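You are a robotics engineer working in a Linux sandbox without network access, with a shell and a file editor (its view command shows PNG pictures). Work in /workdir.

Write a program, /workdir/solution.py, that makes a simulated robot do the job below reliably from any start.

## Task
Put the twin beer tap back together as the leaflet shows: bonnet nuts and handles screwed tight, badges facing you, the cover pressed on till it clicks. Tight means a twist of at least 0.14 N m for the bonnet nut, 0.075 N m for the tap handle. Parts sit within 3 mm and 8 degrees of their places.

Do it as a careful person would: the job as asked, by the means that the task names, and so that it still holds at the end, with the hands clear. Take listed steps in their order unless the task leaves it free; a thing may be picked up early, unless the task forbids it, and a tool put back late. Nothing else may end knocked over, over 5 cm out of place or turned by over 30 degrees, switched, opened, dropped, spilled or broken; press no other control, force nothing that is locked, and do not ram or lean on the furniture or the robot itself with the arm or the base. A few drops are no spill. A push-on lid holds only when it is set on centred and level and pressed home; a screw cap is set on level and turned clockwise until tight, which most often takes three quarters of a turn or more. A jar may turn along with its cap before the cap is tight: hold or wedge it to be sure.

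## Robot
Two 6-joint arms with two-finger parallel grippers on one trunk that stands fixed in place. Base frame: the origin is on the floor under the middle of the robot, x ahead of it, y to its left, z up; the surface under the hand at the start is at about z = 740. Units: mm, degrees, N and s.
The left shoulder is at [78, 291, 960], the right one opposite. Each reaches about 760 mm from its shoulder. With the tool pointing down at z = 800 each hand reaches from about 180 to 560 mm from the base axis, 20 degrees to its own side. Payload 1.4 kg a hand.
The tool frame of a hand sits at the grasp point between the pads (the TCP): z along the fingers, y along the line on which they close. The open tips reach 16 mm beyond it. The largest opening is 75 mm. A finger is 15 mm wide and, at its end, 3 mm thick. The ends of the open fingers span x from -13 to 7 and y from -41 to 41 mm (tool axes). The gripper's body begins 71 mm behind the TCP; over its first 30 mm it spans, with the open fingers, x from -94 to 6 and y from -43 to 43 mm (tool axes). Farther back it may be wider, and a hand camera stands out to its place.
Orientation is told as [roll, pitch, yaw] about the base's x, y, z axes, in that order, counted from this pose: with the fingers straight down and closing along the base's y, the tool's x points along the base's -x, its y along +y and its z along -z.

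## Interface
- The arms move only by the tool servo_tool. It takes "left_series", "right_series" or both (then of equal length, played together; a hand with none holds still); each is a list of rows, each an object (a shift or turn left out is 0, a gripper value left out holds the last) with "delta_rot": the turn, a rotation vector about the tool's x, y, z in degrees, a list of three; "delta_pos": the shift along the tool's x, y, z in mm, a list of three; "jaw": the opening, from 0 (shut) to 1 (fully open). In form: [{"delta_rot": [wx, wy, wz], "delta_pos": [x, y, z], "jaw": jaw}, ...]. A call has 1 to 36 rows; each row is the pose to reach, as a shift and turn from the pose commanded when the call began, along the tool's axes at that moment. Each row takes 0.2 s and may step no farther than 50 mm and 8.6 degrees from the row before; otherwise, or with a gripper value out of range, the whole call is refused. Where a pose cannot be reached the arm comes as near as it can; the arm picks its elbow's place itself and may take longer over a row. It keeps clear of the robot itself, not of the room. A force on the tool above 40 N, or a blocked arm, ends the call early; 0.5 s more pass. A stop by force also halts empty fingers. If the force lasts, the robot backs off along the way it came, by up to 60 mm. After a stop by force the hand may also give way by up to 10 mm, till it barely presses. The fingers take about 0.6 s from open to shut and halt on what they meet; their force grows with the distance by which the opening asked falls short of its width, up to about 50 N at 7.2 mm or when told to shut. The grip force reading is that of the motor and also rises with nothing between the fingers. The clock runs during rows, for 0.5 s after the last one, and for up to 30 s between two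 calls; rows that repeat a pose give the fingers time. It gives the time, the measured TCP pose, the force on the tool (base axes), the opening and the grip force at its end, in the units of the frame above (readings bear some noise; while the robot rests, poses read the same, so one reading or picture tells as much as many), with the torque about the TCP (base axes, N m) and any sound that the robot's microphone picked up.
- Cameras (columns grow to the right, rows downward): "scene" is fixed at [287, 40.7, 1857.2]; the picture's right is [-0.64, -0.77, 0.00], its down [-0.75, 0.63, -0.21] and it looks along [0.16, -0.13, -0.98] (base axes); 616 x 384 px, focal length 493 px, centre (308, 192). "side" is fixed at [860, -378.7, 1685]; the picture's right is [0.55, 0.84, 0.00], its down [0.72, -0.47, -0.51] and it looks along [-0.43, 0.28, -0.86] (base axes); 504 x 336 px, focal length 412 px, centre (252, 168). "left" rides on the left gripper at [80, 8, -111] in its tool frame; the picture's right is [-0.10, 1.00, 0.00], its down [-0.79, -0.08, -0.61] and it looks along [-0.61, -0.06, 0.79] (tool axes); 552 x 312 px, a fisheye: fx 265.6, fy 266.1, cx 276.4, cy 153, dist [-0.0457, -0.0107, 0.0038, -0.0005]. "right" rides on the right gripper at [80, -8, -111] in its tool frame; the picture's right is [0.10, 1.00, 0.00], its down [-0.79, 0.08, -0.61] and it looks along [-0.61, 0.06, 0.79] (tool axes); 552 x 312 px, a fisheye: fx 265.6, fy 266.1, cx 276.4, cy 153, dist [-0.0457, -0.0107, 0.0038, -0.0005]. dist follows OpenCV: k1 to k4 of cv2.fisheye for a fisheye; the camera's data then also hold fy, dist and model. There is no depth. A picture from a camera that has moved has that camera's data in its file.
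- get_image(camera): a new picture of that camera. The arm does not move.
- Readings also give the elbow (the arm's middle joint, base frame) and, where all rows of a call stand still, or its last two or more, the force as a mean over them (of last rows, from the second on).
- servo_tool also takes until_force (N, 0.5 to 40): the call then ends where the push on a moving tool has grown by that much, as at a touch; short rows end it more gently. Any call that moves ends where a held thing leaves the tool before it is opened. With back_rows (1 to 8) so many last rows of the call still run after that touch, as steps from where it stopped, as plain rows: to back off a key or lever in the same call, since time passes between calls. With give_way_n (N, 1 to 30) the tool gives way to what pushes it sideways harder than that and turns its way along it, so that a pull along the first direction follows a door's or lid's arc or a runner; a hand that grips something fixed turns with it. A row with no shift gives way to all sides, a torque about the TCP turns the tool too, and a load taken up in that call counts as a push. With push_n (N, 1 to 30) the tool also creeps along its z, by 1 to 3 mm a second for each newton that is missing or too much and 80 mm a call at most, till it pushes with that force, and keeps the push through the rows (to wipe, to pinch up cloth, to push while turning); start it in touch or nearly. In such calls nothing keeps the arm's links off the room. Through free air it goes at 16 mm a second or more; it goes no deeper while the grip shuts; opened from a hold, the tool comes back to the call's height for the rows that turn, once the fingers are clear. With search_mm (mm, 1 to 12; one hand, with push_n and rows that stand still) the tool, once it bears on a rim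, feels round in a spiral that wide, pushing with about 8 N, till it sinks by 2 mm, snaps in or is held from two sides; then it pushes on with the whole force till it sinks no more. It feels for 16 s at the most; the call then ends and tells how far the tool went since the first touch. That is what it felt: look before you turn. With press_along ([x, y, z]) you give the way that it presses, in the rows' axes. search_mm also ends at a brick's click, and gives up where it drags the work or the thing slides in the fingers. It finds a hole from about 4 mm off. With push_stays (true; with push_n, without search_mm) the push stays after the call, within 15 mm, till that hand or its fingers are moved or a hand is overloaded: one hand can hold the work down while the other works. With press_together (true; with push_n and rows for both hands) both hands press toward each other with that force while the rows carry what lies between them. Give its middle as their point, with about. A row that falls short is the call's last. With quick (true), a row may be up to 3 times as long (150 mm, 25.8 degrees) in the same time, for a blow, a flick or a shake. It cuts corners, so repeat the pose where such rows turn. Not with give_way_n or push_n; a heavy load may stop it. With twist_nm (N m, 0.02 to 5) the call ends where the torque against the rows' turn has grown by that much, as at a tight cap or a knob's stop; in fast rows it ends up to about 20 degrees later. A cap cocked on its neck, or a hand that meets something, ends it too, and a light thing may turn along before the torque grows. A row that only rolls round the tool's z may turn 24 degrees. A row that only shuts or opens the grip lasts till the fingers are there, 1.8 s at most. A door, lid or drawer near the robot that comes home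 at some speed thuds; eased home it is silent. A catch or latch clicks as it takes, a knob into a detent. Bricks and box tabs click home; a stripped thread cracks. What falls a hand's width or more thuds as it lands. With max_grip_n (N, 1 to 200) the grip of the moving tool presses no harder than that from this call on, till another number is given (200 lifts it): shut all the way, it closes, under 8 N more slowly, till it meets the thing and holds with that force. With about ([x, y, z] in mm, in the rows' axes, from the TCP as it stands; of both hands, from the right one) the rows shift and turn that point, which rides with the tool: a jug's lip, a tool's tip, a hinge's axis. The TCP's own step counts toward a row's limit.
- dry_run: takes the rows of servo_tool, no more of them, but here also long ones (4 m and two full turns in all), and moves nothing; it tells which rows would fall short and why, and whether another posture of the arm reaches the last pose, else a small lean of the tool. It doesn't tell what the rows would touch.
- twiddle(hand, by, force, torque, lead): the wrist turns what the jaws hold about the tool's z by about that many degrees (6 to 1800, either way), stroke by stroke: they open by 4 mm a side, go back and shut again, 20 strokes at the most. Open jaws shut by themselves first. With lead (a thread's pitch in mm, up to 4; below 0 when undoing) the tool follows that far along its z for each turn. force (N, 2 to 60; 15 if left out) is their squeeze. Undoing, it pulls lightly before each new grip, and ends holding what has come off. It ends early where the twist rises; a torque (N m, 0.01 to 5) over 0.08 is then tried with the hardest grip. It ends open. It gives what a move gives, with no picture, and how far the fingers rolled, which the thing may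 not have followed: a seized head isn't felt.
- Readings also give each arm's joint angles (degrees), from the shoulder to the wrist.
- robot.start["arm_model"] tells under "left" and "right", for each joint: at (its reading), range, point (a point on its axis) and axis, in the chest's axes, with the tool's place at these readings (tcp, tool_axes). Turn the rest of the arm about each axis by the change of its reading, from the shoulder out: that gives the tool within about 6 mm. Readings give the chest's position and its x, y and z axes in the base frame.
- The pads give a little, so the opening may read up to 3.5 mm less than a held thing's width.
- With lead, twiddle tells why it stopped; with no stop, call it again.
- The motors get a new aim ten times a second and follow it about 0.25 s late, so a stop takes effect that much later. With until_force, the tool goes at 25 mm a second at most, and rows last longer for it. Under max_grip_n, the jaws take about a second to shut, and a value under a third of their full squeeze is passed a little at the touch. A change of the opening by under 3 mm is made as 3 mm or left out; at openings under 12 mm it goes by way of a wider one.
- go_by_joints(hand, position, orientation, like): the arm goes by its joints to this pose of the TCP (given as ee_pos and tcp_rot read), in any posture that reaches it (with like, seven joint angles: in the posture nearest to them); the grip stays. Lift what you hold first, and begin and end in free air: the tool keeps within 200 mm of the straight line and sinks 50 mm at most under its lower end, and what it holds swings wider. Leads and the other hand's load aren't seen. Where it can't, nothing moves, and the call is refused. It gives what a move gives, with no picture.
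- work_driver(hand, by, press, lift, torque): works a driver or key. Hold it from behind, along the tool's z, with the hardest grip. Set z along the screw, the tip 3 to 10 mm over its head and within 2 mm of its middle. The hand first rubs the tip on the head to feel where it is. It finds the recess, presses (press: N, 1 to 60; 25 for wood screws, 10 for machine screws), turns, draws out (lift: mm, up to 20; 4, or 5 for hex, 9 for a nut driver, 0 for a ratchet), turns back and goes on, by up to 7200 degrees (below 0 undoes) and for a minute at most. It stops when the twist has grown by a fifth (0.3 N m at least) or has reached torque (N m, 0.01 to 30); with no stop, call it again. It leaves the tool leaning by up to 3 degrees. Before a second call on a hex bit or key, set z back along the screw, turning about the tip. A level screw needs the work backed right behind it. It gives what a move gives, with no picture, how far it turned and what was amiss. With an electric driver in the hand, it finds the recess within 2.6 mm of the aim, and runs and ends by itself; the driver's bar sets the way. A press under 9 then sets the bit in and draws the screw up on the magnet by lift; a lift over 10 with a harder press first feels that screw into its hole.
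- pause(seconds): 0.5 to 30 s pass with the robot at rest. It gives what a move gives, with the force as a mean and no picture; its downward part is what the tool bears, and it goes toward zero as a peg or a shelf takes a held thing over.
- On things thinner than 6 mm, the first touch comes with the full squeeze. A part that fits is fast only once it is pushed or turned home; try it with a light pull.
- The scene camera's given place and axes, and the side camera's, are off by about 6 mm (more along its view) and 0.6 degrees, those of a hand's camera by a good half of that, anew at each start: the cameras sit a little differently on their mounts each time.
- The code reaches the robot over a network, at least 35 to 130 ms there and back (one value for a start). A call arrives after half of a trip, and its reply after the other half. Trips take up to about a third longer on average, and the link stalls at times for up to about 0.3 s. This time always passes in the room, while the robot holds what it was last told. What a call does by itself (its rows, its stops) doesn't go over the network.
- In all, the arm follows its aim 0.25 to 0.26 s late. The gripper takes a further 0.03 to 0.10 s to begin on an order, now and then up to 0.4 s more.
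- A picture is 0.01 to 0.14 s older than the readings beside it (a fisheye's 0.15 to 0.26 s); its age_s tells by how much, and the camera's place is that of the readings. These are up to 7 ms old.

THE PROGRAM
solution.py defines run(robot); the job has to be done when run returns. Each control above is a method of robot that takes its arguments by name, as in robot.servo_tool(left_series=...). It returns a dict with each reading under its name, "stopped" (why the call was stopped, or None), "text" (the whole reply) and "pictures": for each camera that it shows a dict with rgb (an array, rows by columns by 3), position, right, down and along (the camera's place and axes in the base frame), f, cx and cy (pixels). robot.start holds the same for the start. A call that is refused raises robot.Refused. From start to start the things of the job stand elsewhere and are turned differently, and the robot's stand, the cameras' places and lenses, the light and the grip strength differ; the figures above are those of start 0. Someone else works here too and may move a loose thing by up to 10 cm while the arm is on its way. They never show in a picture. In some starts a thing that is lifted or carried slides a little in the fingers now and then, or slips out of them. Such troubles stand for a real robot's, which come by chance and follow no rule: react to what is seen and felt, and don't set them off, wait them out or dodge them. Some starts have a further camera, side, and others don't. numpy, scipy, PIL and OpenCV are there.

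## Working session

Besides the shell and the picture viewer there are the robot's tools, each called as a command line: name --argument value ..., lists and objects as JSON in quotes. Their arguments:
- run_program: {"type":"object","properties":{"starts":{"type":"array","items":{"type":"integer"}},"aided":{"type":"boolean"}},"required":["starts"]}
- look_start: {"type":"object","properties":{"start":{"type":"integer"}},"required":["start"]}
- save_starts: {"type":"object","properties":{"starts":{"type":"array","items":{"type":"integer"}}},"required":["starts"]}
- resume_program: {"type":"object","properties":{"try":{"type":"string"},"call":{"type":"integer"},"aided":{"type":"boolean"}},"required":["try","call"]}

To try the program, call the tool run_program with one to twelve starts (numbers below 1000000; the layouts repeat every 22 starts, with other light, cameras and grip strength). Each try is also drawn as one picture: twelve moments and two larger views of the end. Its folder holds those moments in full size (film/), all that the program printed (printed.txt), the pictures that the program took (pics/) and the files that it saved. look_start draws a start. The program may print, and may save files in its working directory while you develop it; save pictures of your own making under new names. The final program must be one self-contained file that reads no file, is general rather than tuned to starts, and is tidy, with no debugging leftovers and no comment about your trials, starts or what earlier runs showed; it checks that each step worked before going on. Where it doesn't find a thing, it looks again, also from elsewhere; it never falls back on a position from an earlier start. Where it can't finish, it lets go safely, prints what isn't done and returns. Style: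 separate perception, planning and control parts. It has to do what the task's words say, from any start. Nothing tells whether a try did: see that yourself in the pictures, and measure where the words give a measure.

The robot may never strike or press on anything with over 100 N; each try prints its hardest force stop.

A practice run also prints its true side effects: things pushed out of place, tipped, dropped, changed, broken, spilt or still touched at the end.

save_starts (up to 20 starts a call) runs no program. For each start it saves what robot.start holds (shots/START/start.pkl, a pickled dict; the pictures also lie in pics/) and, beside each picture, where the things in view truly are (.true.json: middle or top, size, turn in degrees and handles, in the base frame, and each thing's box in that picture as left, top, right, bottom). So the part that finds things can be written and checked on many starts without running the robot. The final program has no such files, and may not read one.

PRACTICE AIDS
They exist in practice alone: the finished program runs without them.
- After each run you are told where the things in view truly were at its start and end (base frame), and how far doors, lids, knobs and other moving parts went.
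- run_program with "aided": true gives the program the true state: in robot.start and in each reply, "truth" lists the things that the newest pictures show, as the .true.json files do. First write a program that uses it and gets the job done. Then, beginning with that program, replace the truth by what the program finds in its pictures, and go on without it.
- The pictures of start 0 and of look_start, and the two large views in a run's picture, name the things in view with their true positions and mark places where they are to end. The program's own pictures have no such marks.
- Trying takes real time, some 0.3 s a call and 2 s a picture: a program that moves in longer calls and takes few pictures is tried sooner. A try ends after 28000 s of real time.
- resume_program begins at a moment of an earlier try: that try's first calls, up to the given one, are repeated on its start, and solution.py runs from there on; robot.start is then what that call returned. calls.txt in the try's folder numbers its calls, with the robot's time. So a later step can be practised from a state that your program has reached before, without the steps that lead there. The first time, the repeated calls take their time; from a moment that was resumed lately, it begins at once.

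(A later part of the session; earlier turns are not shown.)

```bash
cd /workdir; cat src/d_survey.py
```

```text
# ----------------------------------------------------------------------------
# Perception: the fixed things, and how far the arms' readings are off
# ----------------------------------------------------------------------------

def grid(xs, ys, z):
    return [(x, y, z) for x in xs for y in ys]


TAP_LOOK = [("brass", 1.0, grid((-8, 0, 8), (-8, 0, 8), BOSS_TOP)),
            ("grey", 1.0, grid((-12, 12), (-95, -70, -40, 40, 70, 95), 78) + grid((-45,), (-100, -35, 0, 35, 100), 6)),
            ("grey", 1.0, grid((-35, -55, -76, -95, -115), (-TAP_Y, TAP_Y), 72)),
            ("grey", -1.0, grid((-100, -130), (-120, -20, 20, 120), 30) + grid((-30, 30), (-140, 140), 30))]
BOARD_LOOK = [("wood", 2.0, grid((-65, -30, 10, 65), (-105, -50, 0, 50, 105), BOARD_TOP)),
              ("wood", -1.0, grid((-87, 87), (-100, -35, 35, 100), 5) + grid((-60, 0, 60), (-127, 127), 5)),
              ("mat", 1.0, grid((-87, 87), (-100, -35, 35, 100), 5) + grid((-60, 0, 60), (-127, 127), 5))]
LEAFLET_LOOK = [("paper", 2.0, [(x, y, 1.37 * x) for x in (8, 50, 110, 180) for y in (-198, -100, 0, 100, 198)]),
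                ("mat", 1.0, grid((-14,), (-190, -100, 0, 100, 190), 0)),
                ("paper", -1.0, [(x, y, 1.37 * x) for x in (10, 60, 120) for y in (-226, 226)])]


def place_on_table(pictures, look, yaws, allowed=lambda places: True):
    """The (x, y, yaw) at which a pattern of colours best matches the pictures, and the match from -1 to 1."""
    layers = [[(2 * cv2.GaussianBlur(picture.colour(colour), (0, 0), 1.0) - 1) * picture.free
               for colour, _, _ in look] for picture in pictures]

    def match(tries):
        c, s = np.cos(np.radians(tries[:, 2:])), np.sin(np.radians(tries[:, 2:]))
        total = 0.0
        for k, (_, weight, points) in enumerate(look):
            x, y, z = np.array(points, float).T
            world = np.stack([tries[:, :1] + c * x - s * y, tries[:, 1:2] + s * x + c * y, 0 * c + z + TABLE], -1)
            pixels = [picture.pixels(world) for picture in pictures]
            votes = sum(look_up(layer[k], uv) for layer, uv in zip(layers, pixels))
            seen = sum(look_up(picture.free, uv) for picture, uv in zip(pictures, pixels))
            total = total + weight * (votes / np.maximum(seen, 1)).mean(1)
        return np.where(allowed(tries * [1, 1, 0]), total / sum(abs(weight) for _, weight, _ in look), -1)

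    places = np.array(grid(np.arange(150.0, 950, 16), np.arange(-800.0, 800, 16), 0))
    places = places[allowed(places) & (places[:, 0] > 0)]
    tries = np.concatenate([places + [0, 0, yaw] for yaw in yaws])
    scores = np.concatenate([match(part) for part in np.array_split(tries, len(yaws))])
    random = np.random.default_rng(0)
    for spread in (8, 4, 2):
        best = tries[np.argsort(-scores)[:20]]
        tries = np.concatenate([best, best.repeat(40, 0) + random.normal(0, spread, (800, 3)) * [1, 1, 0.6]])
        scores = match(tries)
    return tries[np.argmax(scores)], float(scores.max())


def find_mount(shots, given):
    """The pose of a hand's camera in the frame of its fingers, from (picture, opening) pairs."""
    outlines = [finger_outline(width) for _, width in shots]
    shifts = np.array([(x, y, z) for x in np.arange(-10.0, 11) for y in np.arange(-8.0, 9) for z in np.arange(-12.0, 13, 2)])
    scores = 0
    for (picture, _), (points, tangents) in zip(shots, outlines):
        outline = Outline(picture, points, tangents, given.inv, masked=False)
        strength = cv2.GaussianBlur(np.minimum(outline.profiles(60, 1.0)[1], 0.06), (5, 1), 1.2)
        across = np.einsum("ni,nij->jn", outline.normals, outline.jacobian[..., :3])
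        index = np.clip(-shifts @ given.R @ across + 60.5, 0, 120).astype(int)
        scores = scores + strength[np.arange(len(strength)), index].sum(1)
    x, _, support = fit_edges(
        lambda x: [nudged_pose(given, x).inv] * len(shots),
        lambda x, poses: [Outline(shot[0], *edges, pose, masked=False)
                          for shot, edges, pose in zip(shots, outlines, poses)],
        np.zeros(6), information_of([3.5] * 3, [0.25] * 3), (2.5, 2, 1.5, 1, 0.8),
        start=np.r_[shifts[np.argmax(scores)], 0, 0, 0])
    return nudged_pose(given, x), share_of(support)


def share_of(support):
    return sum(found for found, _ in support) / (sum(whole for _, whole in support) + 1e-6)


def shrunk(seen, size, middle):
    """The pose, in a camera's frame, at which a model looks like a thing that is `size` times as large."""
    return seen.shifted(seen(middle) * (1 / size - 1))


def slots(sizes):
    ends = np.cumsum(list(sizes.values()))
    return {name: np.arange(end - size, end) for (name, size), end in zip(sizes.items(), ends)}


class Survey:
    """One estimate, improved by every picture, of where things are and how the arms' readings err.

    An arm's errors are six lasting joint offsets, six that fade as the joint moves, a shift of the fingers,
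    a shift and tilt of its base, and the sag of its wrist. A lever in the tap may tilt about its ball.
    One part at a time is followed, lying or in a hand.
    """

    ARM = [1.2, 1.2, 1.2, 1.8, 1.8, 2.5, 0.2, 0.15, 0.15, 0.25, 0.25, 0.25, 2, 1, 2, 8, 5, 3, 0.5, 0.8, 0.5]
    CAMERA, THING = [6, 6, 9, 0.6, 0.6, 0.6], [25, 25, 4]
    DEVIATIONS = {"left": ARM, "right": ARM, "scene": CAMERA, "side": CAMERA,
                  "tap": THING, "left board": THING, "right board": THING, "part": [5] * 6, "part size": [0.015],
                  "left lever": [1, 1], "right lever": [1, 1]}
    SLOTS = slots({name: len(deviations) for name, deviations in DEVIATIONS.items()})
    FADING, SAG, SLIDE = 12.0, 0.7, [4, 0.3, 4, 1, 8, 1]

    def __init__(self):
        self.covariance = np.diag(np.concatenate(list(self.DEVIATIONS.values())) ** 2)
        self.x = np.zeros(len(self.covariance))
        self.shapes = {"tap": TAP, "left board": BOARDS["left"], "right board": BOARDS["right"]}
        self.mounts, self.joints, self.known, self.furniture = {}, {}, [], {}
        self.leaflet, self.part_pose, self.holder = None, Pose(), None

    def state(self, name, x=None):
        return (self.x if x is None else x)[self.SLOTS[name]]

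    def pose(self, name, x=None):
        state = self.state(name, x)
        if name == "part":
            return self.frame(self.holder, x) @ nudged_pose(self.part_pose, state)
        if name.endswith("lever"):
            seat = seat_of(LEVER, name.split()[0])
            return self.pose("tap", x) @ seat.turned(ry(state[0]) @ rx(state[1]), seat(BALL))
        return on_table(*state)

    def frame(self, hand, x=None):
        return self.tool(hand, self.joints[hand], x) if hand else Pose()

    @property
    def held(self):
        """The pose of the followed part in the tool that holds it."""
        return nudged_pose(self.part_pose, self.state("part"))

    def _fade(self, side, shares, deviations):
        kept, play = np.ones(len(self.x)), self.SLOTS[side][6:12]
        kept[play] = shares
        self.x *= kept
        self.covariance *= np.outer(kept, kept)
        self.covariance[play, play] += np.square(deviations) * (1 - kept[play] ** 2)

    def moved(self, side, joints):
        """Lets the passing part of the joint offsets fade with the way that each joint has gone."""
        self._fade(side, np.exp(-np.abs(joints - self.joints.get(side, joints)) / self.FADING), self.ARM[6:12])
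        self.joints[side] = joints

    def strained(self, side, scale):
        """Allows for the arm's having bent under a load, or having sprung back if the scale is 1."""
        self._fade(side, 0.0, scale * np.array(self.ARM[6:12]))

    def _offsets(self, joints, error):
        offsets = error[:6] + error[6:12]
        offsets[3] += (self.SAG + error[20]) * math.sin(math.radians(joints[1:4].sum()))
        return offsets

    @staticmethod
    def _base(side, error):
        return Pose(error[15:18]).turned(rx(error[18]) @ ry(error[19]), shoulder(side))

    def tool(self, side, joints, x=None):
        """The true pose of a tool whose joints read like this."""
        error = self.state(side, x)
        return self._base(side, error) @ forward(joints + self._offsets(joints, error), side) @ Pose(error[12:15])

    def joints_for(self, side, pose):
        """What the joints read when the tool truly has this pose; None if the arm is too short."""
        error = self.state(side)
        joints = inverse(self._base(side, error).inv @ pose @ Pose(-error[12:15]), side)
        return None if joints is None else joints - self._offsets(joints - self._offsets(joints, error), error)

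    def camera(self, picture, x=None):
        if picture.name in SIDES:
            return self.tool(picture.name, picture.joints, x) @ self.mounts[picture.name]
        return nudged_pose(picture.given, self.state(picture.name, x))

    def place(self, picture):
        picture.camera = self.camera(picture)
        if picture.name in SIDES:
            picture.tool = picture.camera @ self.mounts[picture.name].inv

    def solids(self):
        found = [solid for name in self.known for solid in self.shapes[name].at(self.pose(name))]
        return found + [solid for solids in self.furniture.values() for solid in solids]

    def ground(self, points):
        """The height of the table, a board or the tap's plate under these points."""
        heights = np.full(points.shape[:-1], TABLE)
        for name in (name for name in self.known if not name.endswith("lever")):
            corners, local = self.shapes[name].hulls[0], self.pose(name).inv(points)
            over = ((local > corners[0]) & (local < corners[-1]))[..., :2].all(-1)
            heights[over] = TABLE + corners[-1, 2]
        return heights

    def find_walls(self, pictures):
        """Takes whatever lies beyond the mat's left and right edges for walls."""
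        tap, reaches = self.pose("tap"), np.arange(300.0, 1100, 10)
        for s in (1, -1):
            points = tap(np.array(grid(np.arange(-330.0, 200, 25), s * reaches, 0)).reshape(-1, len(reaches), 3))
            seen = green = 0
            for picture in pictures:
                uv = picture.pixels(points)
                seen = seen + look_up(picture.free, uv).sum(0)
                green = green + look_up(picture.free * picture.colour("mat"), uv).sum(0)
            bare = (seen > 4) & (green < 0.3 * seen)
            edges = reaches[:-3][bare[:-3] & bare[1:-2] & bare[3:]]
            dbg("wall", s, edges[:1])  # DBG
            if len(edges):
                wall = Box((-900, s * (edges[0] - 20), 0), (900, s * (edges[0] + 500), 2000), None)
                self.furniture["wall %d" % s] = moved_solids(wall.solids, tap)

    def find_tap(self, pictures):
        """Looks for the tap and the leaflet by their colours; tells whether the tap was found."""
        tap, match = place_on_table(pictures, TAP_LOOK, np.arange(-90, 91, 10))
        dbg("tap", tap, match)  # DBG
        if match > 0.4:
            self.reset("tap", tap, [15, 15, 3])
        return match > 0.4

    def find_others(self, pictures):
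        """Looks for the boards, the leaflet and the walls."""
        tap, yaw = self.pose("tap"), self.state("tap")[2]
        self.known = ["tap"]
        for side in SIDES:
            board, match = place_on_table(pictures, BOARD_LOOK, yaw + np.arange(-50, 51, 10),
                                          lambda places: tap.inv(places)[:, 1] * sign_of(side) > 100)
            dbg(side, "board", board, match)  # DBG
            if match > 0.4:
                self.reset(side + " board", board, [6, 6, 2.5])
        leaflet, match = place_on_table(pictures, LEAFLET_LOOK, yaw + np.arange(-30, 31, 10),
                                        lambda places: np.abs(tap.inv(places)[:, :2] - [280, 0]).max(1) < 220)
        dbg("leaflet", leaflet, match)  # DBG
        if match > 0.3:
            self.leaflet = on_table(*leaflet)(LEAFLET)
            self.furniture["leaflet"] = [hull_planes(self.leaflet)]
        self.find_walls(pictures)

    def reset(self, name, state, deviations):
        slot = self.SLOTS[name]
        self.x[slot], self.covariance[slot], self.covariance[:, slot] = state, 0, 0
        self.loosen(name, deviations)
        if name not in self.known + ["part", "part size"]:
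            self.known.append(name)

    def loosen(self, name, deviations):
        """Allows for a thing having moved by about this much."""
        self.covariance[self.SLOTS[name], self.SLOTS[name]] += np.square(deviations)

    def follow(self, shape, pose, deviations):
        """Begins to follow a part that lies at about this pose."""
        self.shapes["part"], self.part_pose, self.holder = shape, pose, None
        self.reset("part", 0, deviations)
        self.reset("part size", 0, self.DEVIATIONS["part size"])

    def mount(self, kind, side):
        """Makes a part one with the tap."""
        seat, lever = seat_of(kind, side), side + " lever"
        if kind is LEVER:
            self.shapes[lever] = kind.shape
            self.reset(lever, 0, [5, 1])
        elif kind is HANDLE:
            self.shapes[lever] = Shape(*LEVER.shape.pieces, Fixed(kind.shape, seat_of(LEVER, side).inv @ seat))
        else:
            self.shapes["tap"] = Shape(*self.shapes["tap"].pieces, Fixed(kind.shape, seat))
        if kind in (NUT, HANDLE):
            self.reset(lever, 0, [0.6, 0.6])

    def _slopes(self, measure):
        base = measure(self.x)
        return base, np.array([measure(self.x + 1e-3 * axis) - base for axis in np.eye(len(self.x))]).T * 1e3

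    def hand_over(self, hand):
        """From now on the followed part rides with this hand, or stays where it is if that is None."""
        def relative(x):
            return self.frame(hand, x).inv @ self.pose("part", x)

        pose, change = relative(self.x), np.eye(len(self.x))
        change[self.SLOTS["part"]] = self._slopes(lambda x: twist_between(pose, relative(x)))[1]
        self.covariance = change @ self.covariance @ change.T
        self.part_pose, self.holder, self.x[self.SLOTS["part"]] = pose, hand, 0

    def observe(self, measure, deviations):
        """Takes in that measure(state) is zero, within these deviations."""
        miss, slopes = self._slopes(lambda x: np.atleast_1d(measure(x)))
        spread = slopes @ self.covariance @ slopes.T + np.diag(np.atleast_1d(deviations) ** 2.0)
        gain = np.linalg.solve(spread, slopes @ self.covariance).T
        self.x, self.covariance = self.x - gain @ miss, self.covariance - gain @ spread @ gain.T

    def _problem(self, pictures, names, others=()):
        """The states that bear on these things in these pictures, and the functions that fit_edges needs."""
        owners = {picture.name for picture in pictures} | set(names) | ({self.holder, "part size"} if "part" in names else set())
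        active = np.concatenate([slot for name, slot in self.SLOTS.items() if name in owners])
        fixed = self.solids() + list(others)
        part = self.shapes["part"].at(self.pose("part")) if "part" in names or self.holder else []
        hand = moved_solids(hand_solids(pictures[0].width), self.frame(self.holder)) if self.holder else []
        blockers = {name: Solids(fixed + (hand if name == "part" else part)) for name in names}

        def poses_of(values):
            x = self.x.copy()
            x[active] = values
            things = [self.pose(name, x) for name in names]
            sizes = [1 + self.state("part size", x)[0] * (name == "part") for name in names]
            return [shrunk(self.camera(picture, x).inv @ thing, size, self.shapes[name].middle)
                    for picture in pictures for name, thing, size in zip(names, things, sizes)]

        def outlines_of(_, poses):
            found = []
            for (picture, name), seen in zip(itertools.product(pictures, names), poses):
                points, tangents = self.shapes[name].edges(seen, np.zeros(3))
                keep = ~blockers[name].hide(self.pose(name)(points), self.pose(name)(seen.inv.p), 1.0)
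                found.append(Outline(picture, points[keep], tangents[keep], seen, masked=not (name == "part" and hand)))
            return found

        return active, (poses_of, outlines_of, self.x[active]), self.covariance[np.ix_(active, active)]

    def _update(self, active, values, information):
        before = self.covariance[np.ix_(active, active)]
        gain = np.linalg.solve(before, self.covariance[active]).T
        self.x = self.x + gain @ (values - self.x[active])
        self.covariance = self.covariance - gain @ (before - np.linalg.inv(information)) @ gain.T
        self.covariance = (self.covariance + self.covariance.T) / 2

    def align(self, pictures):
        """Brings the estimate near the truth by matching the tap in several pictures at once; gives the fit."""
        active, problem, covariance = self._problem(pictures, ["tap"])
        prior = np.linalg.inv(covariance)
        values, information, support = fit_edges(*problem, prior, (3.0, 2.0, 1.5, 1.2), search_edges(*problem, covariance))
        dbg("align", [p.name for p in pictures], np.round(support).tolist(), share_of(support))  # DBG
        if share_of(support) > 0.5:
            self._update(active, values, 0.98 * prior + 0.02 * information)
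        return share_of(support)

    def _fit(self, picture, names, others=()):
        """The states that bear on the picture, their best values and information, and each thing's support."""
        active, problem, covariance = self._problem([picture], names, others)
        doubt = edge_doubt(*problem, covariance)
        if doubt is None:
            return None, {}
        start = search_edges(*problem, covariance) if doubt > 3 else None
        values, information, support = fit_edges(*problem, np.linalg.inv(covariance), (3, 2, 1.4, 1, 0.8), start)
        dbg("improve", picture.name, "doubt %.1f" % doubt, list(names), np.round(support).tolist())  # DBG
        return (active, values, information), dict(zip(names, support))

    def improve(self, picture, names=("tap",), others=()):
        """Fits these things to a picture, in which the solids `others` may hide them; gives each one's fit."""
        if picture.name in SIDES:
            self.moved(picture.name, picture.joints)
        estimate, support = self._fit(picture, names, others)
        fits = {name: found / whole for name, (found, whole) in support.items() if whole > 0}
        good = [name for name in names if fits.get(name, 1) >= 0.4]
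        if len(good) < len(names):
            return {**fits, **(self.improve(picture, good, others) if good else {})}
        if estimate:
            self._update(*estimate)
            self.place(picture)
        return fits

    def check_hold(self, picture, fresh):
        """Fits the held part to a picture, and gives the fit.

        Every picture shows it alike, so one counts only if the grip is fresh or the part has clearly slid.
        """
        kept = self.covariance.copy()
        firm, support = self._fit(picture, ["part"])
        self.loosen("part", self.SLIDE)
        loose, loose_support = self._fit(picture, ["part"])
        (found, whole), (found_loose, whole_loose) = (s.get("part", (0.0, 0.0)) for s in (support, loose_support))
        dbg("slide?", found, whole, found_loose, whole_loose, loose and loose[1][-7:-1] - self.state("part"))  # DBG
        if found_loose > 1.1 * found + 3 and found_loose > 0.4 * whole_loose:
            dbg("SLID")  # DBG
            self._update(*loose)
            return found_loose / whole_loose
        self.covariance = kept
        if fresh and found > 0.4 * whole:
            self._update(*firm)
        return found / (whole + 1e-6)
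```

```bash
cd /workdir; cat src/e_parts.py src/m_paths.py
```

```text
# ----------------------------------------------------------------------------
# Perception: the loose parts
# ----------------------------------------------------------------------------

class Part:
    """A part, where it is, and how well it matched the pictures there."""

    def __init__(self, kind, pose, match=1.0):
        self.kind, self.pose, self.match, self.still = kind, pose, match, True

    @property
    def middle(self):
        return self.pose((0, 0, self.kind.height / 2))

    @property
    def tilt(self):
        return angle(self.pose.axis, UP)

    def flipped(self):
        return Part(self.kind, self.pose @ Pose((0, 0, self.kind.height), rx(180)), self.match)

    def solids(self):
        return self.kind.shape.at(self.pose)

    def hulls(self):
        return [self.pose(hull) for hull in self.kind.shape.hulls]


class Sight:
    """A picture as evidence for parts: +1 where it has their colour, -1 where not, 0 where it cannot tell."""

    def __init__(self, picture, survey, hulls):
        self.picture, self.maps = picture, {}
        self.plain, self.off_plate = picture.free.copy(), np.ones_like(picture.free)
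        plate, *tap = (survey.pose(name)(hull) for name in survey.known if not name.endswith("board")
                       for hull in survey.shapes[name].hulls)
        for hull in tap + list(hulls) + [survey.leaflet] * (survey.leaflet is not None):
            picture.cover(hull, 1, self.plain)
        picture.cover(plate, 1, self.off_plate)

    def evidence(self, colour):
        """The evidence, and beside it its weight."""
        if colour not in self.maps:
            likeness = self.picture.colour(colour)
            weight = self.plain * self.off_plate if colour == "grey" else self.plain
            if colour == "red":
                weight = np.maximum(weight, (likeness > 0.5) * self.picture.free)
            self.maps[colour] = np.dstack([(2 * likeness - 1) * weight, weight]).astype(np.float32)
        return self.maps[colour]

    def worth(self, point, colour):
        """How much the picture can tell of a part at this point."""
        weight = look_up(self.evidence(colour), self.picture.pixels(point + 12 * circle(8)))[:, 1].mean()
        return weight * min(self.picture.scale_at(point), 1.5)


def frames_along(axes):
    across = unit(np.cross(np.where(np.abs(axes[:, 2:]) < 0.99, UP, EY), axes))
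    return np.stack([across, np.cross(axes, across), axes], -1)


def match_poses(kind, sights, middles, axes):
    """How much more, from -1 to 1, the pictures show a part's colour within each pose's outline than round it."""
    frames = frames_along(axes).transpose(0, 2, 1).astype(np.float32)
    points, normals = middles[:, None].astype(np.float32) + kind.points @ frames, kind.normals @ frames
    sums = np.zeros((2, len(middles), 2))
    for sight in sights:
        picture, evidence = sight.picture, sight.evidence(kind.colour)
        view = unit(picture.camera.p - middles)
        facing = np.einsum("nmi,ni->nm", normals, view.astype(np.float32))
        skyward = 2 * facing * normals[..., 2] > view[:, 2:] + 0.1
        shares = np.maximum(facing, 0) * kind.areas * np.where(kind.looks == MIRROR, np.where(skyward, 1, -0.5), kind.looks)
        shares /= np.maximum(shares, 0).sum(1, keepdims=True) + 1e-6
        seen = look_up(evidence, picture.pixels(points))
        sideways = unit(np.cross(axes, view) + 1e-6)
        ways = circle(12)[:, :2] @ np.stack([sideways, np.cross(view, sideways)], 1)
        along = np.einsum("nki,ni->nk", ways, axes)[..., None]
        ends = np.where(np.abs(along) < 1e-3, 0, np.sign(along)) * axes[:, None] * kind.height / 2
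        rim = unit(ways - along * axes[:, None]) * kind.radius + ways * (2 + 1.5 / picture.scale_at(middles[0]))
        halo = look_up(evidence, picture.pixels(middles[:, None] + ends + rim))
        worth = min(picture.scale_at(middles[0]), 1.5)
        sums[0] += worth * np.einsum("nm,nmi->ni", np.maximum(shares, 0), seen)
        sums[1] += worth * (np.einsum("nm,nmi->ni", np.maximum(-shares, 0), seen) + halo.mean(1))
    inside, outside = sums[..., 0] / (sums[..., 1] + 0.1)
    return (inside - outside) / 2


def rest_poses(kind, survey, tries):
    """The middles and axes of a part set down as in each (x, y, tilt, bearing)."""
    tilt, bearing = np.radians(tries[:, 2:4]).T
    axes = np.stack([np.sin(tilt) * np.cos(bearing), np.sin(tilt) * np.sin(bearing), np.cos(tilt)], 1)
    outline = np.concatenate([circle(8) * kind.radius_at(z) + UP * (z - kind.height / 2)
                              for z in np.linspace(0, kind.height, 2 + int(kind.height // 25))])
    points = tries[:, None, :3] * [1, 1, 0] + outline @ frames_along(axes).transpose(0, 2, 1)
    return np.column_stack([tries[:, :2], (survey.ground(points) - points[..., 2]).max(1)]), axes


def resting_tilts(kind):
    """The tilts at which a part lies still by itself, and the range in which it may lean on something."""
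    if kind is HANDLE:
        return [87.0], (70, 104)
    if kind is COVER:
        return [0.0], (8, 35)
    return [0.0, 90.0], (10, 75 if kind.height < 20 else 110)


def guess_poses(kind, sights, survey, near, spread, count=500):
    """For each way of resting, the part near a point that best matches the pictures; the best one first."""
    sights = sorted(sights, key=lambda sight: -sight.worth(near, kind.colour))[:4]
    random, found = np.random.default_rng(0), []
    still, leaning_range = resting_tilts(kind)
    for low, high in [(tilt, tilt) for tilt in still] + [leaning_range]:
        size = count if high else count // 3
        tries = np.column_stack([near[:2] + random.normal(0, spread, (size, 2)), random.uniform(low, high, size),
                                 random.uniform(0, 360, size)])
        for scale in (1.0, 0.5, 0.25, None):
            middles, axes = rest_poses(kind, survey, tries)
            scores = match_poses(kind, sights, middles, axes)
            order = np.argsort(-scores)
            if scale is None or scores[order[0]] < 0.2:
                break
            best = tries[order[:10]]
            turned = best + [0, 0, 0, 180]
            steps = random.normal(0, scale, (size // 30 * 10, 4)) * [0.4 * spread, 0.4 * spread, 10, 15]
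            tries = np.concatenate([best, turned, best.repeat(size // 30, 0) + steps])
            tries[:, 2] = np.clip(tries[:, 2], low, high)
        frame = frames_along(axes[order[:1]])[0]
        pose = Pose(middles[order[0]] - frame[:, 2] * kind.height / 2, frame)
        found.append(Part(kind, pose, scores[order[0]] - (0.05 if low < high else 0.0)))
    return sorted(found, key=lambda part: -part.match)


def colour_spots(sights, survey, colour, height, limit):
    """Points at this height over the ground where the pictures agree on a colour, with mat or wood round them."""
    xs, ys = np.arange(110.0, 900, 4), np.arange(-780.0, 780, 4)
    points = np.array(grid(xs, ys, 0)).reshape(len(xs), len(ys), 3)
    points[..., 2] = survey.ground(points) + height
    total = backing = weights = 0
    for sight in sights:
        picture = sight.picture
        uv = picture.pixels(points)
        worth = np.minimum(picture.focal[0] / np.linalg.norm(points - picture.camera.p, axis=2), 1.0)
        seen = look_up(sight.evidence(colour), uv)
        total, weights = total + worth * seen[..., 0], weights + worth * seen[..., 1]
        backing = backing + worth * seen[..., 1] * look_up(picture.colour("mat") + picture.colour("wood"), uv)
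    agreed = cv2.GaussianBlur(total / (weights + 0.2), (0, 0), 1.0)
    on_table_top = cv2.blur(backing, (21, 21)) > 0.3 * cv2.blur(weights, (21, 21))
    on_table_top &= Solids(survey.solids() + STAND).distance(points.reshape(-1, 3)).reshape(agreed.shape) > 0
    scores = np.where(on_table_top & (agreed > 0), agreed - 0.5 * cv2.blur(agreed, (15, 15)), 0)
    spots = []
    while len(spots) < limit and scores.max() > 0.1:
        i, j = np.unravel_index(np.argmax(scores), scores.shape)
        spots.append(points[i, j])
        scores[max(i - 5, 0):i + 6, max(j - 5, 0):j + 6] = 0
    return spots


def overlap(a, b):
    """Whether two guesses claim the same place."""
    return min(Solids(a.solids()).distance([b.middle])[0], Solids(b.solids()).distance([a.middle])[0]) < 4


def find_parts(sights, survey, kinds, limit=10):
    """Likely places of parts of these kinds. One that overlaps a better guess is trusted less."""
    guesses = []
    for kind in kinds:
        for spot in colour_spots(sights, survey, kind.colour, 28 if kind is NUT else 8, limit):
            guesses.append(guess_poses(kind, sights, survey, spot, kind.spread, 300)[0])
    parts = []
    for guess in sorted(guesses, key=lambda part: -part.match - 0.001 * (part.kind.height + part.kind.radius)):
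        rivals = [part.kind for part in parts if overlap(guess, part)]
        if guess.match > 0.3 and guess.kind not in rivals:
            guess.match -= 0.1 * bool(rivals)
            parts.append(guess)
    return parts


def fit_part(part, sights, survey):
    """The part moved so that its edges lie on those in the pictures, with a match that also counts the edges."""
    kind, pictures, blockers = part.kind, [sight.picture for sight in sights], Solids(survey.solids())
    middle, lift = Pose(part.middle, part.pose.R), Pose((0, 0, -kind.height / 2))
    still = min(abs(part.tilt - tilt) for tilt in resting_tilts(kind)[0] + [180]) < 0.1

    def pose_at(x):
        return middle.shifted(x[:3]) @ Pose(R=rotation([x[3], x[4], 0])) @ lift

    def poses_of(x):
        return [(picture.camera @ Pose(R=rotation([*x[5 + 2 * k:7 + 2 * k], 0]))).inv @ pose_at(x)
                for k, picture in enumerate(pictures)]

    def outlines_of(x, poses):
        found = []
        for picture, seen in zip(pictures, poses):
            points, tangents = kind.shape.edges(seen, np.zeros(3))
            keep = ~blockers.hide(pose_at(x)(points), picture.camera.p, 1.0)
            found.append(Outline(picture, points[keep], tangents[keep], seen))
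        return found

    turns = [12, 12] if not still else [1, 1] if abs(part.pose.axis[2]) > 0.9 else [1.5, 12]
    prior = information_of([4, 4, 0.4 if still else 3], turns, [0.3, 0.3] * len(pictures))
    problem = poses_of, outlines_of, np.zeros(len(prior))
    x, _, support = fit_edges(*problem, prior, (2.5, 2, 1.4, 1, 0.8), search_edges(*problem, np.linalg.inv(prior), 0.2))
    fitted = Part(kind, pose_at(x))
    colour = match_poses(kind, sights, fitted.middle[None], fitted.pose.axis[None])[0]
    fitted.match, fitted.still = (colour + share_of(support)) / 2 - (0.0 if still else 0.03), still
    fitted.detail = (round(float(colour), 2), round(share_of(support), 2))  # DBG
    return fitted


def measure_part(kind, near, sights, survey):
    """The part of this kind near a point that fits close pictures best."""
    guesses = guess_poses(kind, sights, survey, near, kind.spread)
    if kind in (NUT, FRICTION_RING):
        guesses += [guess.flipped() for guess in guesses if guess.tilt > 45 or kind is FRICTION_RING]
    if kind is NUT:
        guesses.append(min(guesses, key=lambda guess: guess.tilt).flipped())
    fits = [fit_part(guess, sights, survey) for guess in guesses if guess.match > 0.2]
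    dbg("measure", kind.name, [(round(f.tilt), round(heading(f.pose.axis)), *f.detail) for f in fits])  # DBG
    return max(fits, key=lambda part: part.match, default=guesses[0])


# ----------------------------------------------------------------------------
# Planning: clearance and paths
# ----------------------------------------------------------------------------

@lru_cache(maxsize=64)
def finger_balls(width):
    """Balls (x, y, z, radius) in the tool frame that stand for the two fingers."""
    balls = []
    for z in (15.3, 11, 6, 0, -7, -15, -25, -36, -48, -60):
        slope, back, thick = (np.interp(-z, -FINGER_LEVELS[:, 0], FINGER_LEVELS[:, k]) for k in (1, 2, 3))
        radius = min(thick / 2, 17.0 - z)
        for x in np.linspace(slope + radius, back - radius, 3 if z > 5 else 4):
            balls += [(x, s * (width / 2 + thick / 2), z, radius) for s in (1, -1)]
    return np.array(balls)


def palm_balls(side):
    palm = [(x, y, -86, 16) for x in (-80, -56, -32, -8) for y in (-31, 0, 31)]
    back = [(x, y, -120, 24) for x in (-75, -44, -13) for y in (-36, 0, 36)]
    camera = [(x, 8 * sign_of(side), z, r) for x, z, r in ((25, -122, 12), (45, -122, 12), (65, -122, 14), (86, -119, 22))]
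    return np.array(palm + back + camera, float)


def link_balls(joints, side):
    """The tool's pose, and balls in the base frame that stand for the forearm and the wrist."""
    tool, (_, elbow, pitch, yaw) = arm_chain(joints, side)
    balls = [np.r_[elbow + share * (pitch - elbow), 42] for share in (0, 0.25, 0.5, 0.75, 1)]
    return tool, np.array(balls + [np.r_[yaw, 45], np.r_[yaw + 0.5 * (yaw - pitch), 42], np.r_[yaw + 35 * tool.axis, 42]])


def upper_arm_balls(joints, side):
    root, elbow = arm_chain(joints, side)[1][:2]
    return np.array([np.r_[root + share * (elbow - root), 40] for share in (0.3, 0.55, 0.8)])


def placed(balls, pose):
    return np.column_stack([pose(balls[:, :3]), balls[:, 3]])


STAND = Box((-400, -440, 0), (160, 440, 865), None).solids + [
    solid for side in SIDES for solid in rod(72, -100, 55, Pose(shoulder(side)), step=None).solids]


class Room:
    """Everything that one hand has to keep clear of."""

    def __init__(self, solids, balls=np.zeros((0, 4))):
        self.solids, self.balls = Solids(list(solids) + STAND), balls

    def gap(self, balls, table=True):
        """The least distance between these balls and anything in the room."""
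        gaps = self.solids.distance(balls[:, :3])
        if table:
            gaps = np.minimum(gaps, balls[:, 2] - TABLE)
        if len(self.balls):
            between = np.linalg.norm(balls[:, None, :3] - self.balls[:, :3], axis=2) - self.balls[:, 3]
            gaps = np.minimum(gaps, between.min(1))
        return float((gaps - balls[:, 3]).min())


JOINT_LEVERS = np.array([8.0, 8.0, 6.0, 5.0, 4.0, 2.5])


def joint_way(a, b):
    return norm((a - b) * JOINT_LEVERS)


def between(a, b, step):
    count = max(1, math.ceil(joint_way(a, b) / step))
    return [a + (b - a) * (k + 1) / count for k in range(count)]


def find_path(start, goal, gap_at, side, margin=22.0):
    """Joint-space corners from start to goal along which gap_at stays roomy; None if there is no such path."""
    ends = [(joints, gap_at(joints)) for joints in (start, goal)]

    def clear(joints):
        need = min([margin] + [gap - 2 + 0.15 * joint_way(joints, end) for end, gap in ends])
        return gap_at(joints) >= need

    nodes, random = [start, goal], np.random.default_rng(0)
    for end in (start, goal):
        pose = forward(end, side)
        inward = unit((shoulder(side) - pose.p) * [1, 1, 0])
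        nodes += [inverse(pose.shifted(UP * up + inward * back), side)
                  for up, back in ((40, 0), (90, 0), (150, 0), (60, 60), (120, 100), (200, 100), (0, 100))]
    nodes += [start + random.uniform() * (goal - start) + random.normal(0, 1, 6) * [12, 20, 15, 20, 10, 10]
              - [0, 15, 0, 0, 0, 0] for _ in range(40)]
    nodes = nodes[:2] + [joints for joints in nodes[2:] if joint_room(joints) > 3 and clear(joints)]
    cost = np.array([[joint_way(a, b) + 30 for b in nodes] for a in nodes])
    checked = set()
    for _ in range(150):
        route, before = [1], dijkstra(cost, indices=0, return_predecessors=True)[1]
        while route[0] > 0:
            route.insert(0, before[route[0]])
        if route[0] < 0:
            return None
        for a, b in zip(route, route[1:]):
            if (a, b) not in checked and not all(map(clear, between(nodes[a], nodes[b], 20))):
                cost[a, b] = cost[b, a] = np.inf
                break
            checked.add((a, b))
        else:
            return [nodes[k] for k in route]
    return None


def view_pose(mount, target, yaw, lean, distance, upward=14.0):
    """The tool pose from which the hand's camera sees a target beyond the fingertips."""
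    sight = mount.R @ [0, -math.sin(math.radians(upward)), math.cos(math.radians(upward))]
    R = leaning(yaw, lean)
    return Pose(target - R @ (mount.p + distance * sight), R)
```

```bash
cd /workdir; cat src/n_grasps.py src/p_arm.py
```

```text
# ----------------------------------------------------------------------------
# Planning: grasps
# ----------------------------------------------------------------------------

TIP_PINCH, DEEP_PINCH = np.array([1.5, 0.0, 11.8]), np.array([-1.0, 0.0, 8.0])


class Grasp:
    """The tool's pose in a part's frame, the width that the fingers meet, and how much worse than the best it is.

    The part's points `centred` come to lie midway between the fingers as they close.
    """

    def __init__(self, height, R, width, cost=0.0, pinch=TIP_PINCH, centred=((0, 0, -10), (0, 0, 10))):
        self.pose, self.width, self.cost = Pose((0, 0, height), R) @ Pose(-pinch), width, cost
        self.centred = np.array(centred) + UP * height


def grasps_of(kind):
    leans = np.arange(-130.0, 131, 10)
    if kind is HANDLE:
        return [Grasp(height, leaning(0, lean), width, cost)
                for height, width, cost in ((11, 17, 0.0), (32, 18, 0.6), (50, 20.5, 0.9)) for lean in leans if abs(lean) > 45]
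    if kind is LEVER:
        return [Grasp(52, leaning(spin, lean), 8, lean / 60, DEEP_PINCH) for spin in range(0, 180, 10) for lean in range(0, 71, 10)]
    if kind is BADGE:
        rims = [Grasp(42, rx(roll) @ leaning(0, lean), 50, abs(roll) / 90 + abs(lean) / 90, DEEP_PINCH, (4 * EX, -4 * EX))
                for roll in range(-60, 61, 10) for lean in range(-10, 91, 10)]
        faces = [Grasp(42, rx(roll) @ leaning(spin, 0), 8, 0.6 + abs(roll) / 120, DEEP_PINCH, (9 * EY, -9 * EY, 9 * UP))
                 for roll in range(-90, 91, 10) for spin in (90, -90)]
        return rims + faces
    height, pinch = {COVER: (9.3, TIP_PINCH), SEAT_RING: (11, TIP_PINCH), FRICTION_RING: (8.3, TIP_PINCH), NUT: (21, DEEP_PINCH)}[kind]
    return [Grasp(height, leaning(0, lean), 2 * kind.radius, abs(lean) / 60, pinch) for lean in leans]


def symmetries_of(kind, flips):
    """The changes of a part's pose that leave it as it is."""
    spins = [Pose(R=rz(spin)) for spin in range(0, 360, 360 if kind is BADGE else 180 if kind is LEVER else 10)]
    return spins + [Pose((0, 0, kind.height), rx(180)) @ spin for spin in spins if kind.either_way and flips]


GRASPS = {kind: grasps_of(kind) for kind in LOOSE_KINDS + (LEVER, BADGE)}
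HAND_CORNERS = np.array([(86, 0, -119), (-85, 45, -80), (-85, -45, -80), (0, 50, -75), (0, -50, -75), (44, 0, -200)])


class Hold:
    """A hand at a part: the tool's pose, the way out from there, the opening on that way, and how awkward it all is."""

    def __init__(self, side, grasp, tool, way, opening, cost):
        self.side, self.grasp, self.tool, self.way, self.opening, self.cost = side, grasp, tool, way, opening, cost


class Reach:
    """Rates the poses of one hand in a room."""

    def __init__(self, survey, side, room):
        self.survey, self.side, self.room, self.palm = survey, side, room, palm_balls(side)

    def posture(self, tool):
        """How awkward the arm is with the tool like this, leaving the fingers aside; infinite if it cannot be."""
        joints = self.survey.joints_for(self.side, tool)
        if joint_room(joints) < 4:
            return np.inf
        gap = self.room.gap(np.concatenate([placed(self.palm, tool), link_balls(joints, self.side)[1]]))
        if gap < 6:
            return np.inf
        return 5 / joint_room(joints) + 6 / gap + ((joints[4] - 90) / 70) ** 2 + (joints[5] / 130) ** 2

    def finger_gap(self, tool, width):
        return self.room.gap(placed(finger_balls(width), tool))

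    def blind(self, grasp, tool):
        """Whether something stands between the hand's camera and the foot of the part."""
        eye, foot = tool((80, 8 * sign_of(self.side), -111)), (tool @ grasp.pose.inv).p
        return self.room.solids.hide([foot + 45 * unit(eye - foot)], eye, shrink=-9.0)[0]

    def hold(self, grasp, tool, rise, slanting, tilt):
        """The best way in and out for this grasp; `slanting` also allows the one along the fingers."""
        cost = self.posture(tool)
        if tilt:
            cost = max(cost, self.posture(tool.shifted(10 * UP).turned(rotation(-1.3 * tilt * tool.R[:, 1]))))
        ways = [UP * rise] + [rise * unit(0.4 * UP - tool.axis)] * slanting
        for extra, way in zip((0.0, 1.0), ways if cost < np.inf else ()):
            line = [tool.shifted(way * share) for share in (0, 0.15, 0.35, 0.6, 1)]
            for slack, price in ((16, 0.0), (8, 1.0)):
                if all(self.finger_gap(pose, grasp.width + slack) > 0.8 for pose in line):
                    worst = max(cost, self.posture(line[-1]), self.posture(line[-2]))
                    if worst < np.inf:
                        worst += extra + price + 2 * self.blind(grasp, line[2])
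                        return Hold(self.side, grasp, tool, way, grasp.width + slack - 2, worst)
        return None

    def holds(self, part, rise, slanting=False, flips=True, grasps=None, tilt=0.0):
        """For each grasp that works on this part, and leaves room to tilt it, the best Hold."""
        frames, found = [part.pose @ symmetry for symmetry in symmetries_of(part.kind, flips)], {}
        places, turns = np.array([frame.p for frame in frames]), np.array([frame.R for frame in frames])
        for grasp in GRASPS[part.kind] if grasps is None else grasps:
            corners = places[:, None] + grasp.pose(HAND_CORNERS) @ turns.transpose(0, 2, 1)
            wrist = np.linalg.norm(corners[:, -1] - shoulder(self.side), axis=1)
            likely = np.flatnonzero((corners[..., 2].min(1) > TABLE + 22) & (wrist < 600))
            rated = sorted((self.posture(frames[k] @ grasp.pose), k) for k in likely)
            options = (self.hold(grasp, frames[k] @ grasp.pose, rise, slanting, tilt) for cost, k in rated if cost < np.inf)
            options = list(itertools.islice(filter(None, options), 4))
            if options:
                found[grasp] = min(options, key=lambda hold: hold.cost)
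        return found

    def from_above(self, place, pinch, width, sweep):
        """The cost and pose of the best tool that has its point `pinch` at a place and can turn to and fro about it."""
        options = [(np.inf, None)]
        for lean, turn in itertools.product(range(0, 61, 5), range(-60, 61, 15)):
            tool = Pose(place, leaning(heading(place - shoulder(self.side)) + turn, lean)) @ Pose(-pinch)
            poses = [tool.turned(rz(a), place) for a in np.linspace(sweep / 2, -sweep / 2, 5 if sweep else 1)]
            cost = lean / 40
            for pose in poses + [poses[0].shifted(45 * UP)]:
                if cost < min(options, key=first)[0]:
                    cost = max(cost, lean / 40 + self.posture(pose)) if self.finger_gap(pose, width) > 0.8 else np.inf
            options.append((cost, tool))
        return min(options, key=first)


def cheapest_pair(picks, places, fitting=True):
    """The cost of the best grasp that works at both ends, with its two Holds."""
    pairs = [(picks[grasp].cost + places[grasp].cost + grasp.cost * fitting, picks[grasp], places[grasp])
             for grasp in picks if grasp in places]
    return min(pairs, key=first, default=(np.inf, None, None))


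class Routes:
    """The ways to take one part and set it elsewhere. A route is a cost and the Holds at its two ends."""

    def __init__(self, survey, sides, room, part):
        self.survey, self.room, self.part = survey, room, part
        self.reaches = [Reach(survey, side, room) for side in sides]
        self.picks = [reach.holds(part, 45, slanting=part.kind in LOOSE_KINDS) for reach in self.reaches]

    def to(self, pose, rise, fitting=True):
        goal, tilt = Part(self.part.kind, pose), ENTRY_TILTS.get(self.part.kind, 0.0) * fitting
        return min((cheapest_pair(picks, reach.holds(goal, rise, flips=False, grasps=picks, tilt=tilt), fitting)
                    for reach, picks in zip(self.reaches, self.picks)), key=first)

    def to_seat(self, side):
        kind = self.part.kind
        return self.to(self.survey.pose("tap") @ seat_of(kind, side), ENTRY_HEIGHTS[kind] - SEAT_HEIGHTS[kind] + 15)

    def to_table(self, side):
        """The best route to a free spot, and an attitude, from which the part is easier to take to its seat."""
        seat = (self.survey.pose("tap") @ seat_of(self.part.kind, side)).p
        hand = min((reach.side for reach in self.reaches), key=lambda hand: norm(seat - shoulder(hand)))
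        routes = [(np.inf, None, None)]
        for rank, spot in enumerate(free_spots(self.survey, self.room, self.part.kind, hand)):
            for extra, pose in rest_choices(self.part.kind, spot, hand):
                cost, pick, place = self.to(pose, 35, fitting=False)
                routes.append((cost + extra + 0.3 * rank, pick, place))
        return min(routes, key=first)


def free_spots(survey, room, kind, hand, count=4):
    """Points on the bare table, with room round them, where this hand works at ease."""
    points = np.array(grid(np.arange(270.0, 560, 15), np.arange(-560.0, 560, 15), TABLE))
    gaps = room.solids.distance(points + 3 * UP) - kind.height / 2
    offsets = points[:, :2] - shoulder(hand)[:2]
    costs = np.abs(np.linalg.norm(offsets, axis=1) - 370) / 100 + np.abs(points[:, 1]) / 600 + 60 / np.maximum(gaps, 1)
    costs[gaps < 25] = np.inf
    spots = []
    while len(spots) < count and costs.min() < np.inf:
        spots.append(points[np.argmin(costs)])
        costs[np.linalg.norm(points - spots[-1], axis=1) < 70] = np.inf
    return spots


def rest_choices(kind, spot, hand):
    """(extra cost, pose) of a part that stands at a spot, or lies there with its top toward the hand's shoulder."""
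    frames = frames_along(np.array([rz(turn) @ unit((shoulder(hand) - spot) * [1, 1, 0]) for turn in (0, 25, -25)]))
    lying = [(1.5 + 0.3 * bool(k), Pose(spot + kind.radius * UP - R[:, 2] * kind.height / 2, R)) for k, R in enumerate(frames)]
    return [(0.0, Pose(spot))] * (kind is not HANDLE) + lying * (kind is not COVER)


# ----------------------------------------------------------------------------
# Control: one arm
# ----------------------------------------------------------------------------

class Trouble(Exception):
    """A step did not work out."""


class NoWay(Trouble):
    """No free path leads there; nothing has moved."""


class Astray(Trouble):
    """The part that was let go over its seat is not on it."""


class Hopeless(Trouble):
    """Another try would not help."""


class Arm:
    """Moves one arm to true poses, by way of the survey's estimate of its errors."""

    STIFFNESS = np.array([320.0, 320.0, 320.0, 18.0, 17.0, 17.0])

    def __init__(self, robot, side, survey):
        self.robot, self.side, self.survey = robot, side, survey
        self.read(robot.start)
        self.aim = self.reading
        self.load, self.lag = np.zeros((0, 4)), np.zeros(6)

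    def read(self, reply):
        roll, pitch, yaw = reply[self.side + "_tcp_rot"]
        self.reply = reply
        self.reading = Pose(reply[self.side + "_ee_pos"], rz(yaw) @ ry(pitch) @ rx(roll) @ TOOL_DOWN)
        self.joints = inverse(self.reading, self.side)
        self.width = float(reply[self.side + "_grip_width"])
        self.force = np.array(reply[self.side + "_ft_force"], float)
        self.torque = np.array(reply[self.side + "_ft_torque"], float)
        self.survey.moved(self.side, self.joints)

    @property
    def pose(self):
        return self.survey.tool(self.side, self.joints)

    def heard(self, sound):
        return any(sound in line for line in self.reply["text"].splitlines() if "heard" in line)

    def balls(self, joints=None, width=None):
        """Balls round the arm, the hand and its load when the joints read like this."""
        joints = self.joints if joints is None else joints
        hand = np.concatenate([finger_balls(self.width if width is None else width), palm_balls(self.side), self.load])
        return np.concatenate([placed(hand, self.survey.tool(self.side, joints)), link_balls(joints, self.side)[1]])

    def body(self):
        return np.concatenate([self.balls(), upper_arm_balls(self.joints, self.side)])

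    def send(self, aims, opening=None, **options):
        """Runs through poses as the arm reads them; tells why it stopped early, if it did."""
        count = math.ceil(max(norm(aims[0].p - self.aim.p) / 45, norm(turn_of(aims[0].R @ self.aim.R.T)) / 8))
        aims = [self.aim.toward(aims[0], k / count) for k in range(1, count)] + list(aims)
        rows = [{"delta_pos": self.aim.inv(aim.p).tolist(), "delta_rot": turn_of(self.aim.R.T @ aim.R).tolist()}
                for aim in aims]
        if opening is not None:
            rows[0]["jaw"] = min(1.0, opening / 75.0)
        self.read(self.robot.servo_tool(**{self.side + "_series": rows}, **options))
        stopped = self.reply["stopped"] or ("out of reach" if "out of reach" in self.reply["text"] else None)
        self.aim, self.lag = (self.reading, np.zeros(6)) if stopped else (aims[-1], self.lag)
        trace(self, aims, opening, options)  # DBG
        return stopped

    def travel(self, goal, room, opening=None):
        """Goes through free air to the pose where the joints read `goal`."""
        hand = np.concatenate([finger_balls(max(self.width, opening or 0)), palm_balls(self.side), self.load])

        def gap_at(joints):
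            balls = np.concatenate([placed(hand, self.survey.tool(self.side, joints)), link_balls(joints, self.side)[1]])
            return min(room.gap(balls), (balls[:, 2] - balls[:, 3]).min() - TABLE - NUT.height + 10)

        corners = find_path(self.joints, goal, gap_at, self.side)
        if corners is None:
            raise NoWay("there is no free way for the %s hand" % self.side)
        aims, last = [], self.aim
        for a, b in zip(corners, corners[1:]):
            steps = [forward(joints, self.side) for joints in between(a, b, 5)]
            for pose, following in zip(steps, steps[1:] + [None]):
                if following is None or norm(following.p - last.p) > 40 or norm(turn_of(following.R @ last.R.T)) > 7.5:
                    aims.append(last := pose)
        aims.append(last)
        for start in range(0, len(aims), 36):
            if self.send(aims[start:start + 36], opening):
                raise Trouble("the %s hand was stopped on its way" % self.side)
        self.lag = self.measured_lag()

    def joints_for(self, pose):
        joints = self.survey.joints_for(self.side, pose)
        if joint_room(joints) < -1:
            raise Trouble("the %s hand cannot reach that far" % self.side)
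        return joints

    def aim_for(self, pose, push=None, point=None):
        """What to command so that the tool has this pose and, as its joints give, pushes so at a point."""
        joints = self.joints_for(pose)
        if push is not None:
            levers = jacobian(joints, self.side, pose.inv(point))[:3] * math.degrees(1e-3)
            joints = joints + np.degrees(levers.T @ push / self.STIFFNESS)
        return forward(joints - self.lag, self.side)

    def glide(self, pose, step=12.0, opening=None, **options):
        """Goes to a pose in a straight line, by `step` millimetres a row."""
        goal = self.aim_for(pose)
        count = max(norm(goal.p - self.aim.p) / step, norm(turn_of(goal.R @ self.aim.R.T)) / 6, 1)
        count = min(math.ceil(count), 35)
        aims = [self.aim.toward(goal, (k + 1) / count) for k in range(count)]
        return self.send(aims + [goal], opening, **options)

    def measured_lag(self):
        return self.joints - inverse(self.aim, self.side)

    def move(self, pose, within=2.0):
        """Glides to a pose through free air and makes up for what the joints lag behind."""
        lag, miss = self.lag, np.inf
        for _ in range(3):
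            stopped, before, miss = self.glide(pose), miss, norm(self.pose.p - pose.p)
            if stopped or miss > max(6.0, 0.7 * before):
                self.lag = lag
                self.glide(self.pose)
                raise Trouble("the %s hand met something" % self.side)
            self.lag = self.lag + (self.measured_lag() - self.lag) * (1.0 if miss > 5 else 0.5)
            if miss < within:
                break

    def grip(self, opening, force=200):
        self.send([self.aim] * 2, opening, max_grip_n=force)

    def back_off(self):
        """Lets go of whatever the fingers squeeze, and lifts a low hand a little."""
        self.load = np.zeros((0, 4))
        if self.reply[self.side + "_finger_force"] > 5:
            self.grip(self.width + 12)
        higher = self.pose.shifted(25 * UP)
        if higher.p[2] < TABLE + 260 and joint_room(self.survey.joints_for(self.side, higher)) > 0:
            self.glide(higher)

    def picture(self):
        picture = Picture(self.side, self.robot.get_image(camera=self.side)["pictures"][self.side])
        picture.joints, picture.width = self.joints, self.width
        self.survey.mounts.setdefault(self.side, self.reading.inv @ picture.given)
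        self.survey.place(picture)
        for s in (1, -1):
            corners = [corner for level in FINGER_LEVELS for corner in finger_corners(level, self.width, s)]
            picture.cover(picture.tool(corners), 3)
        picture.cover(picture.tool(grid(np.linspace(-94, 8, 5), np.linspace(-60, 60, 9), -62)), 3)
        return picture
```

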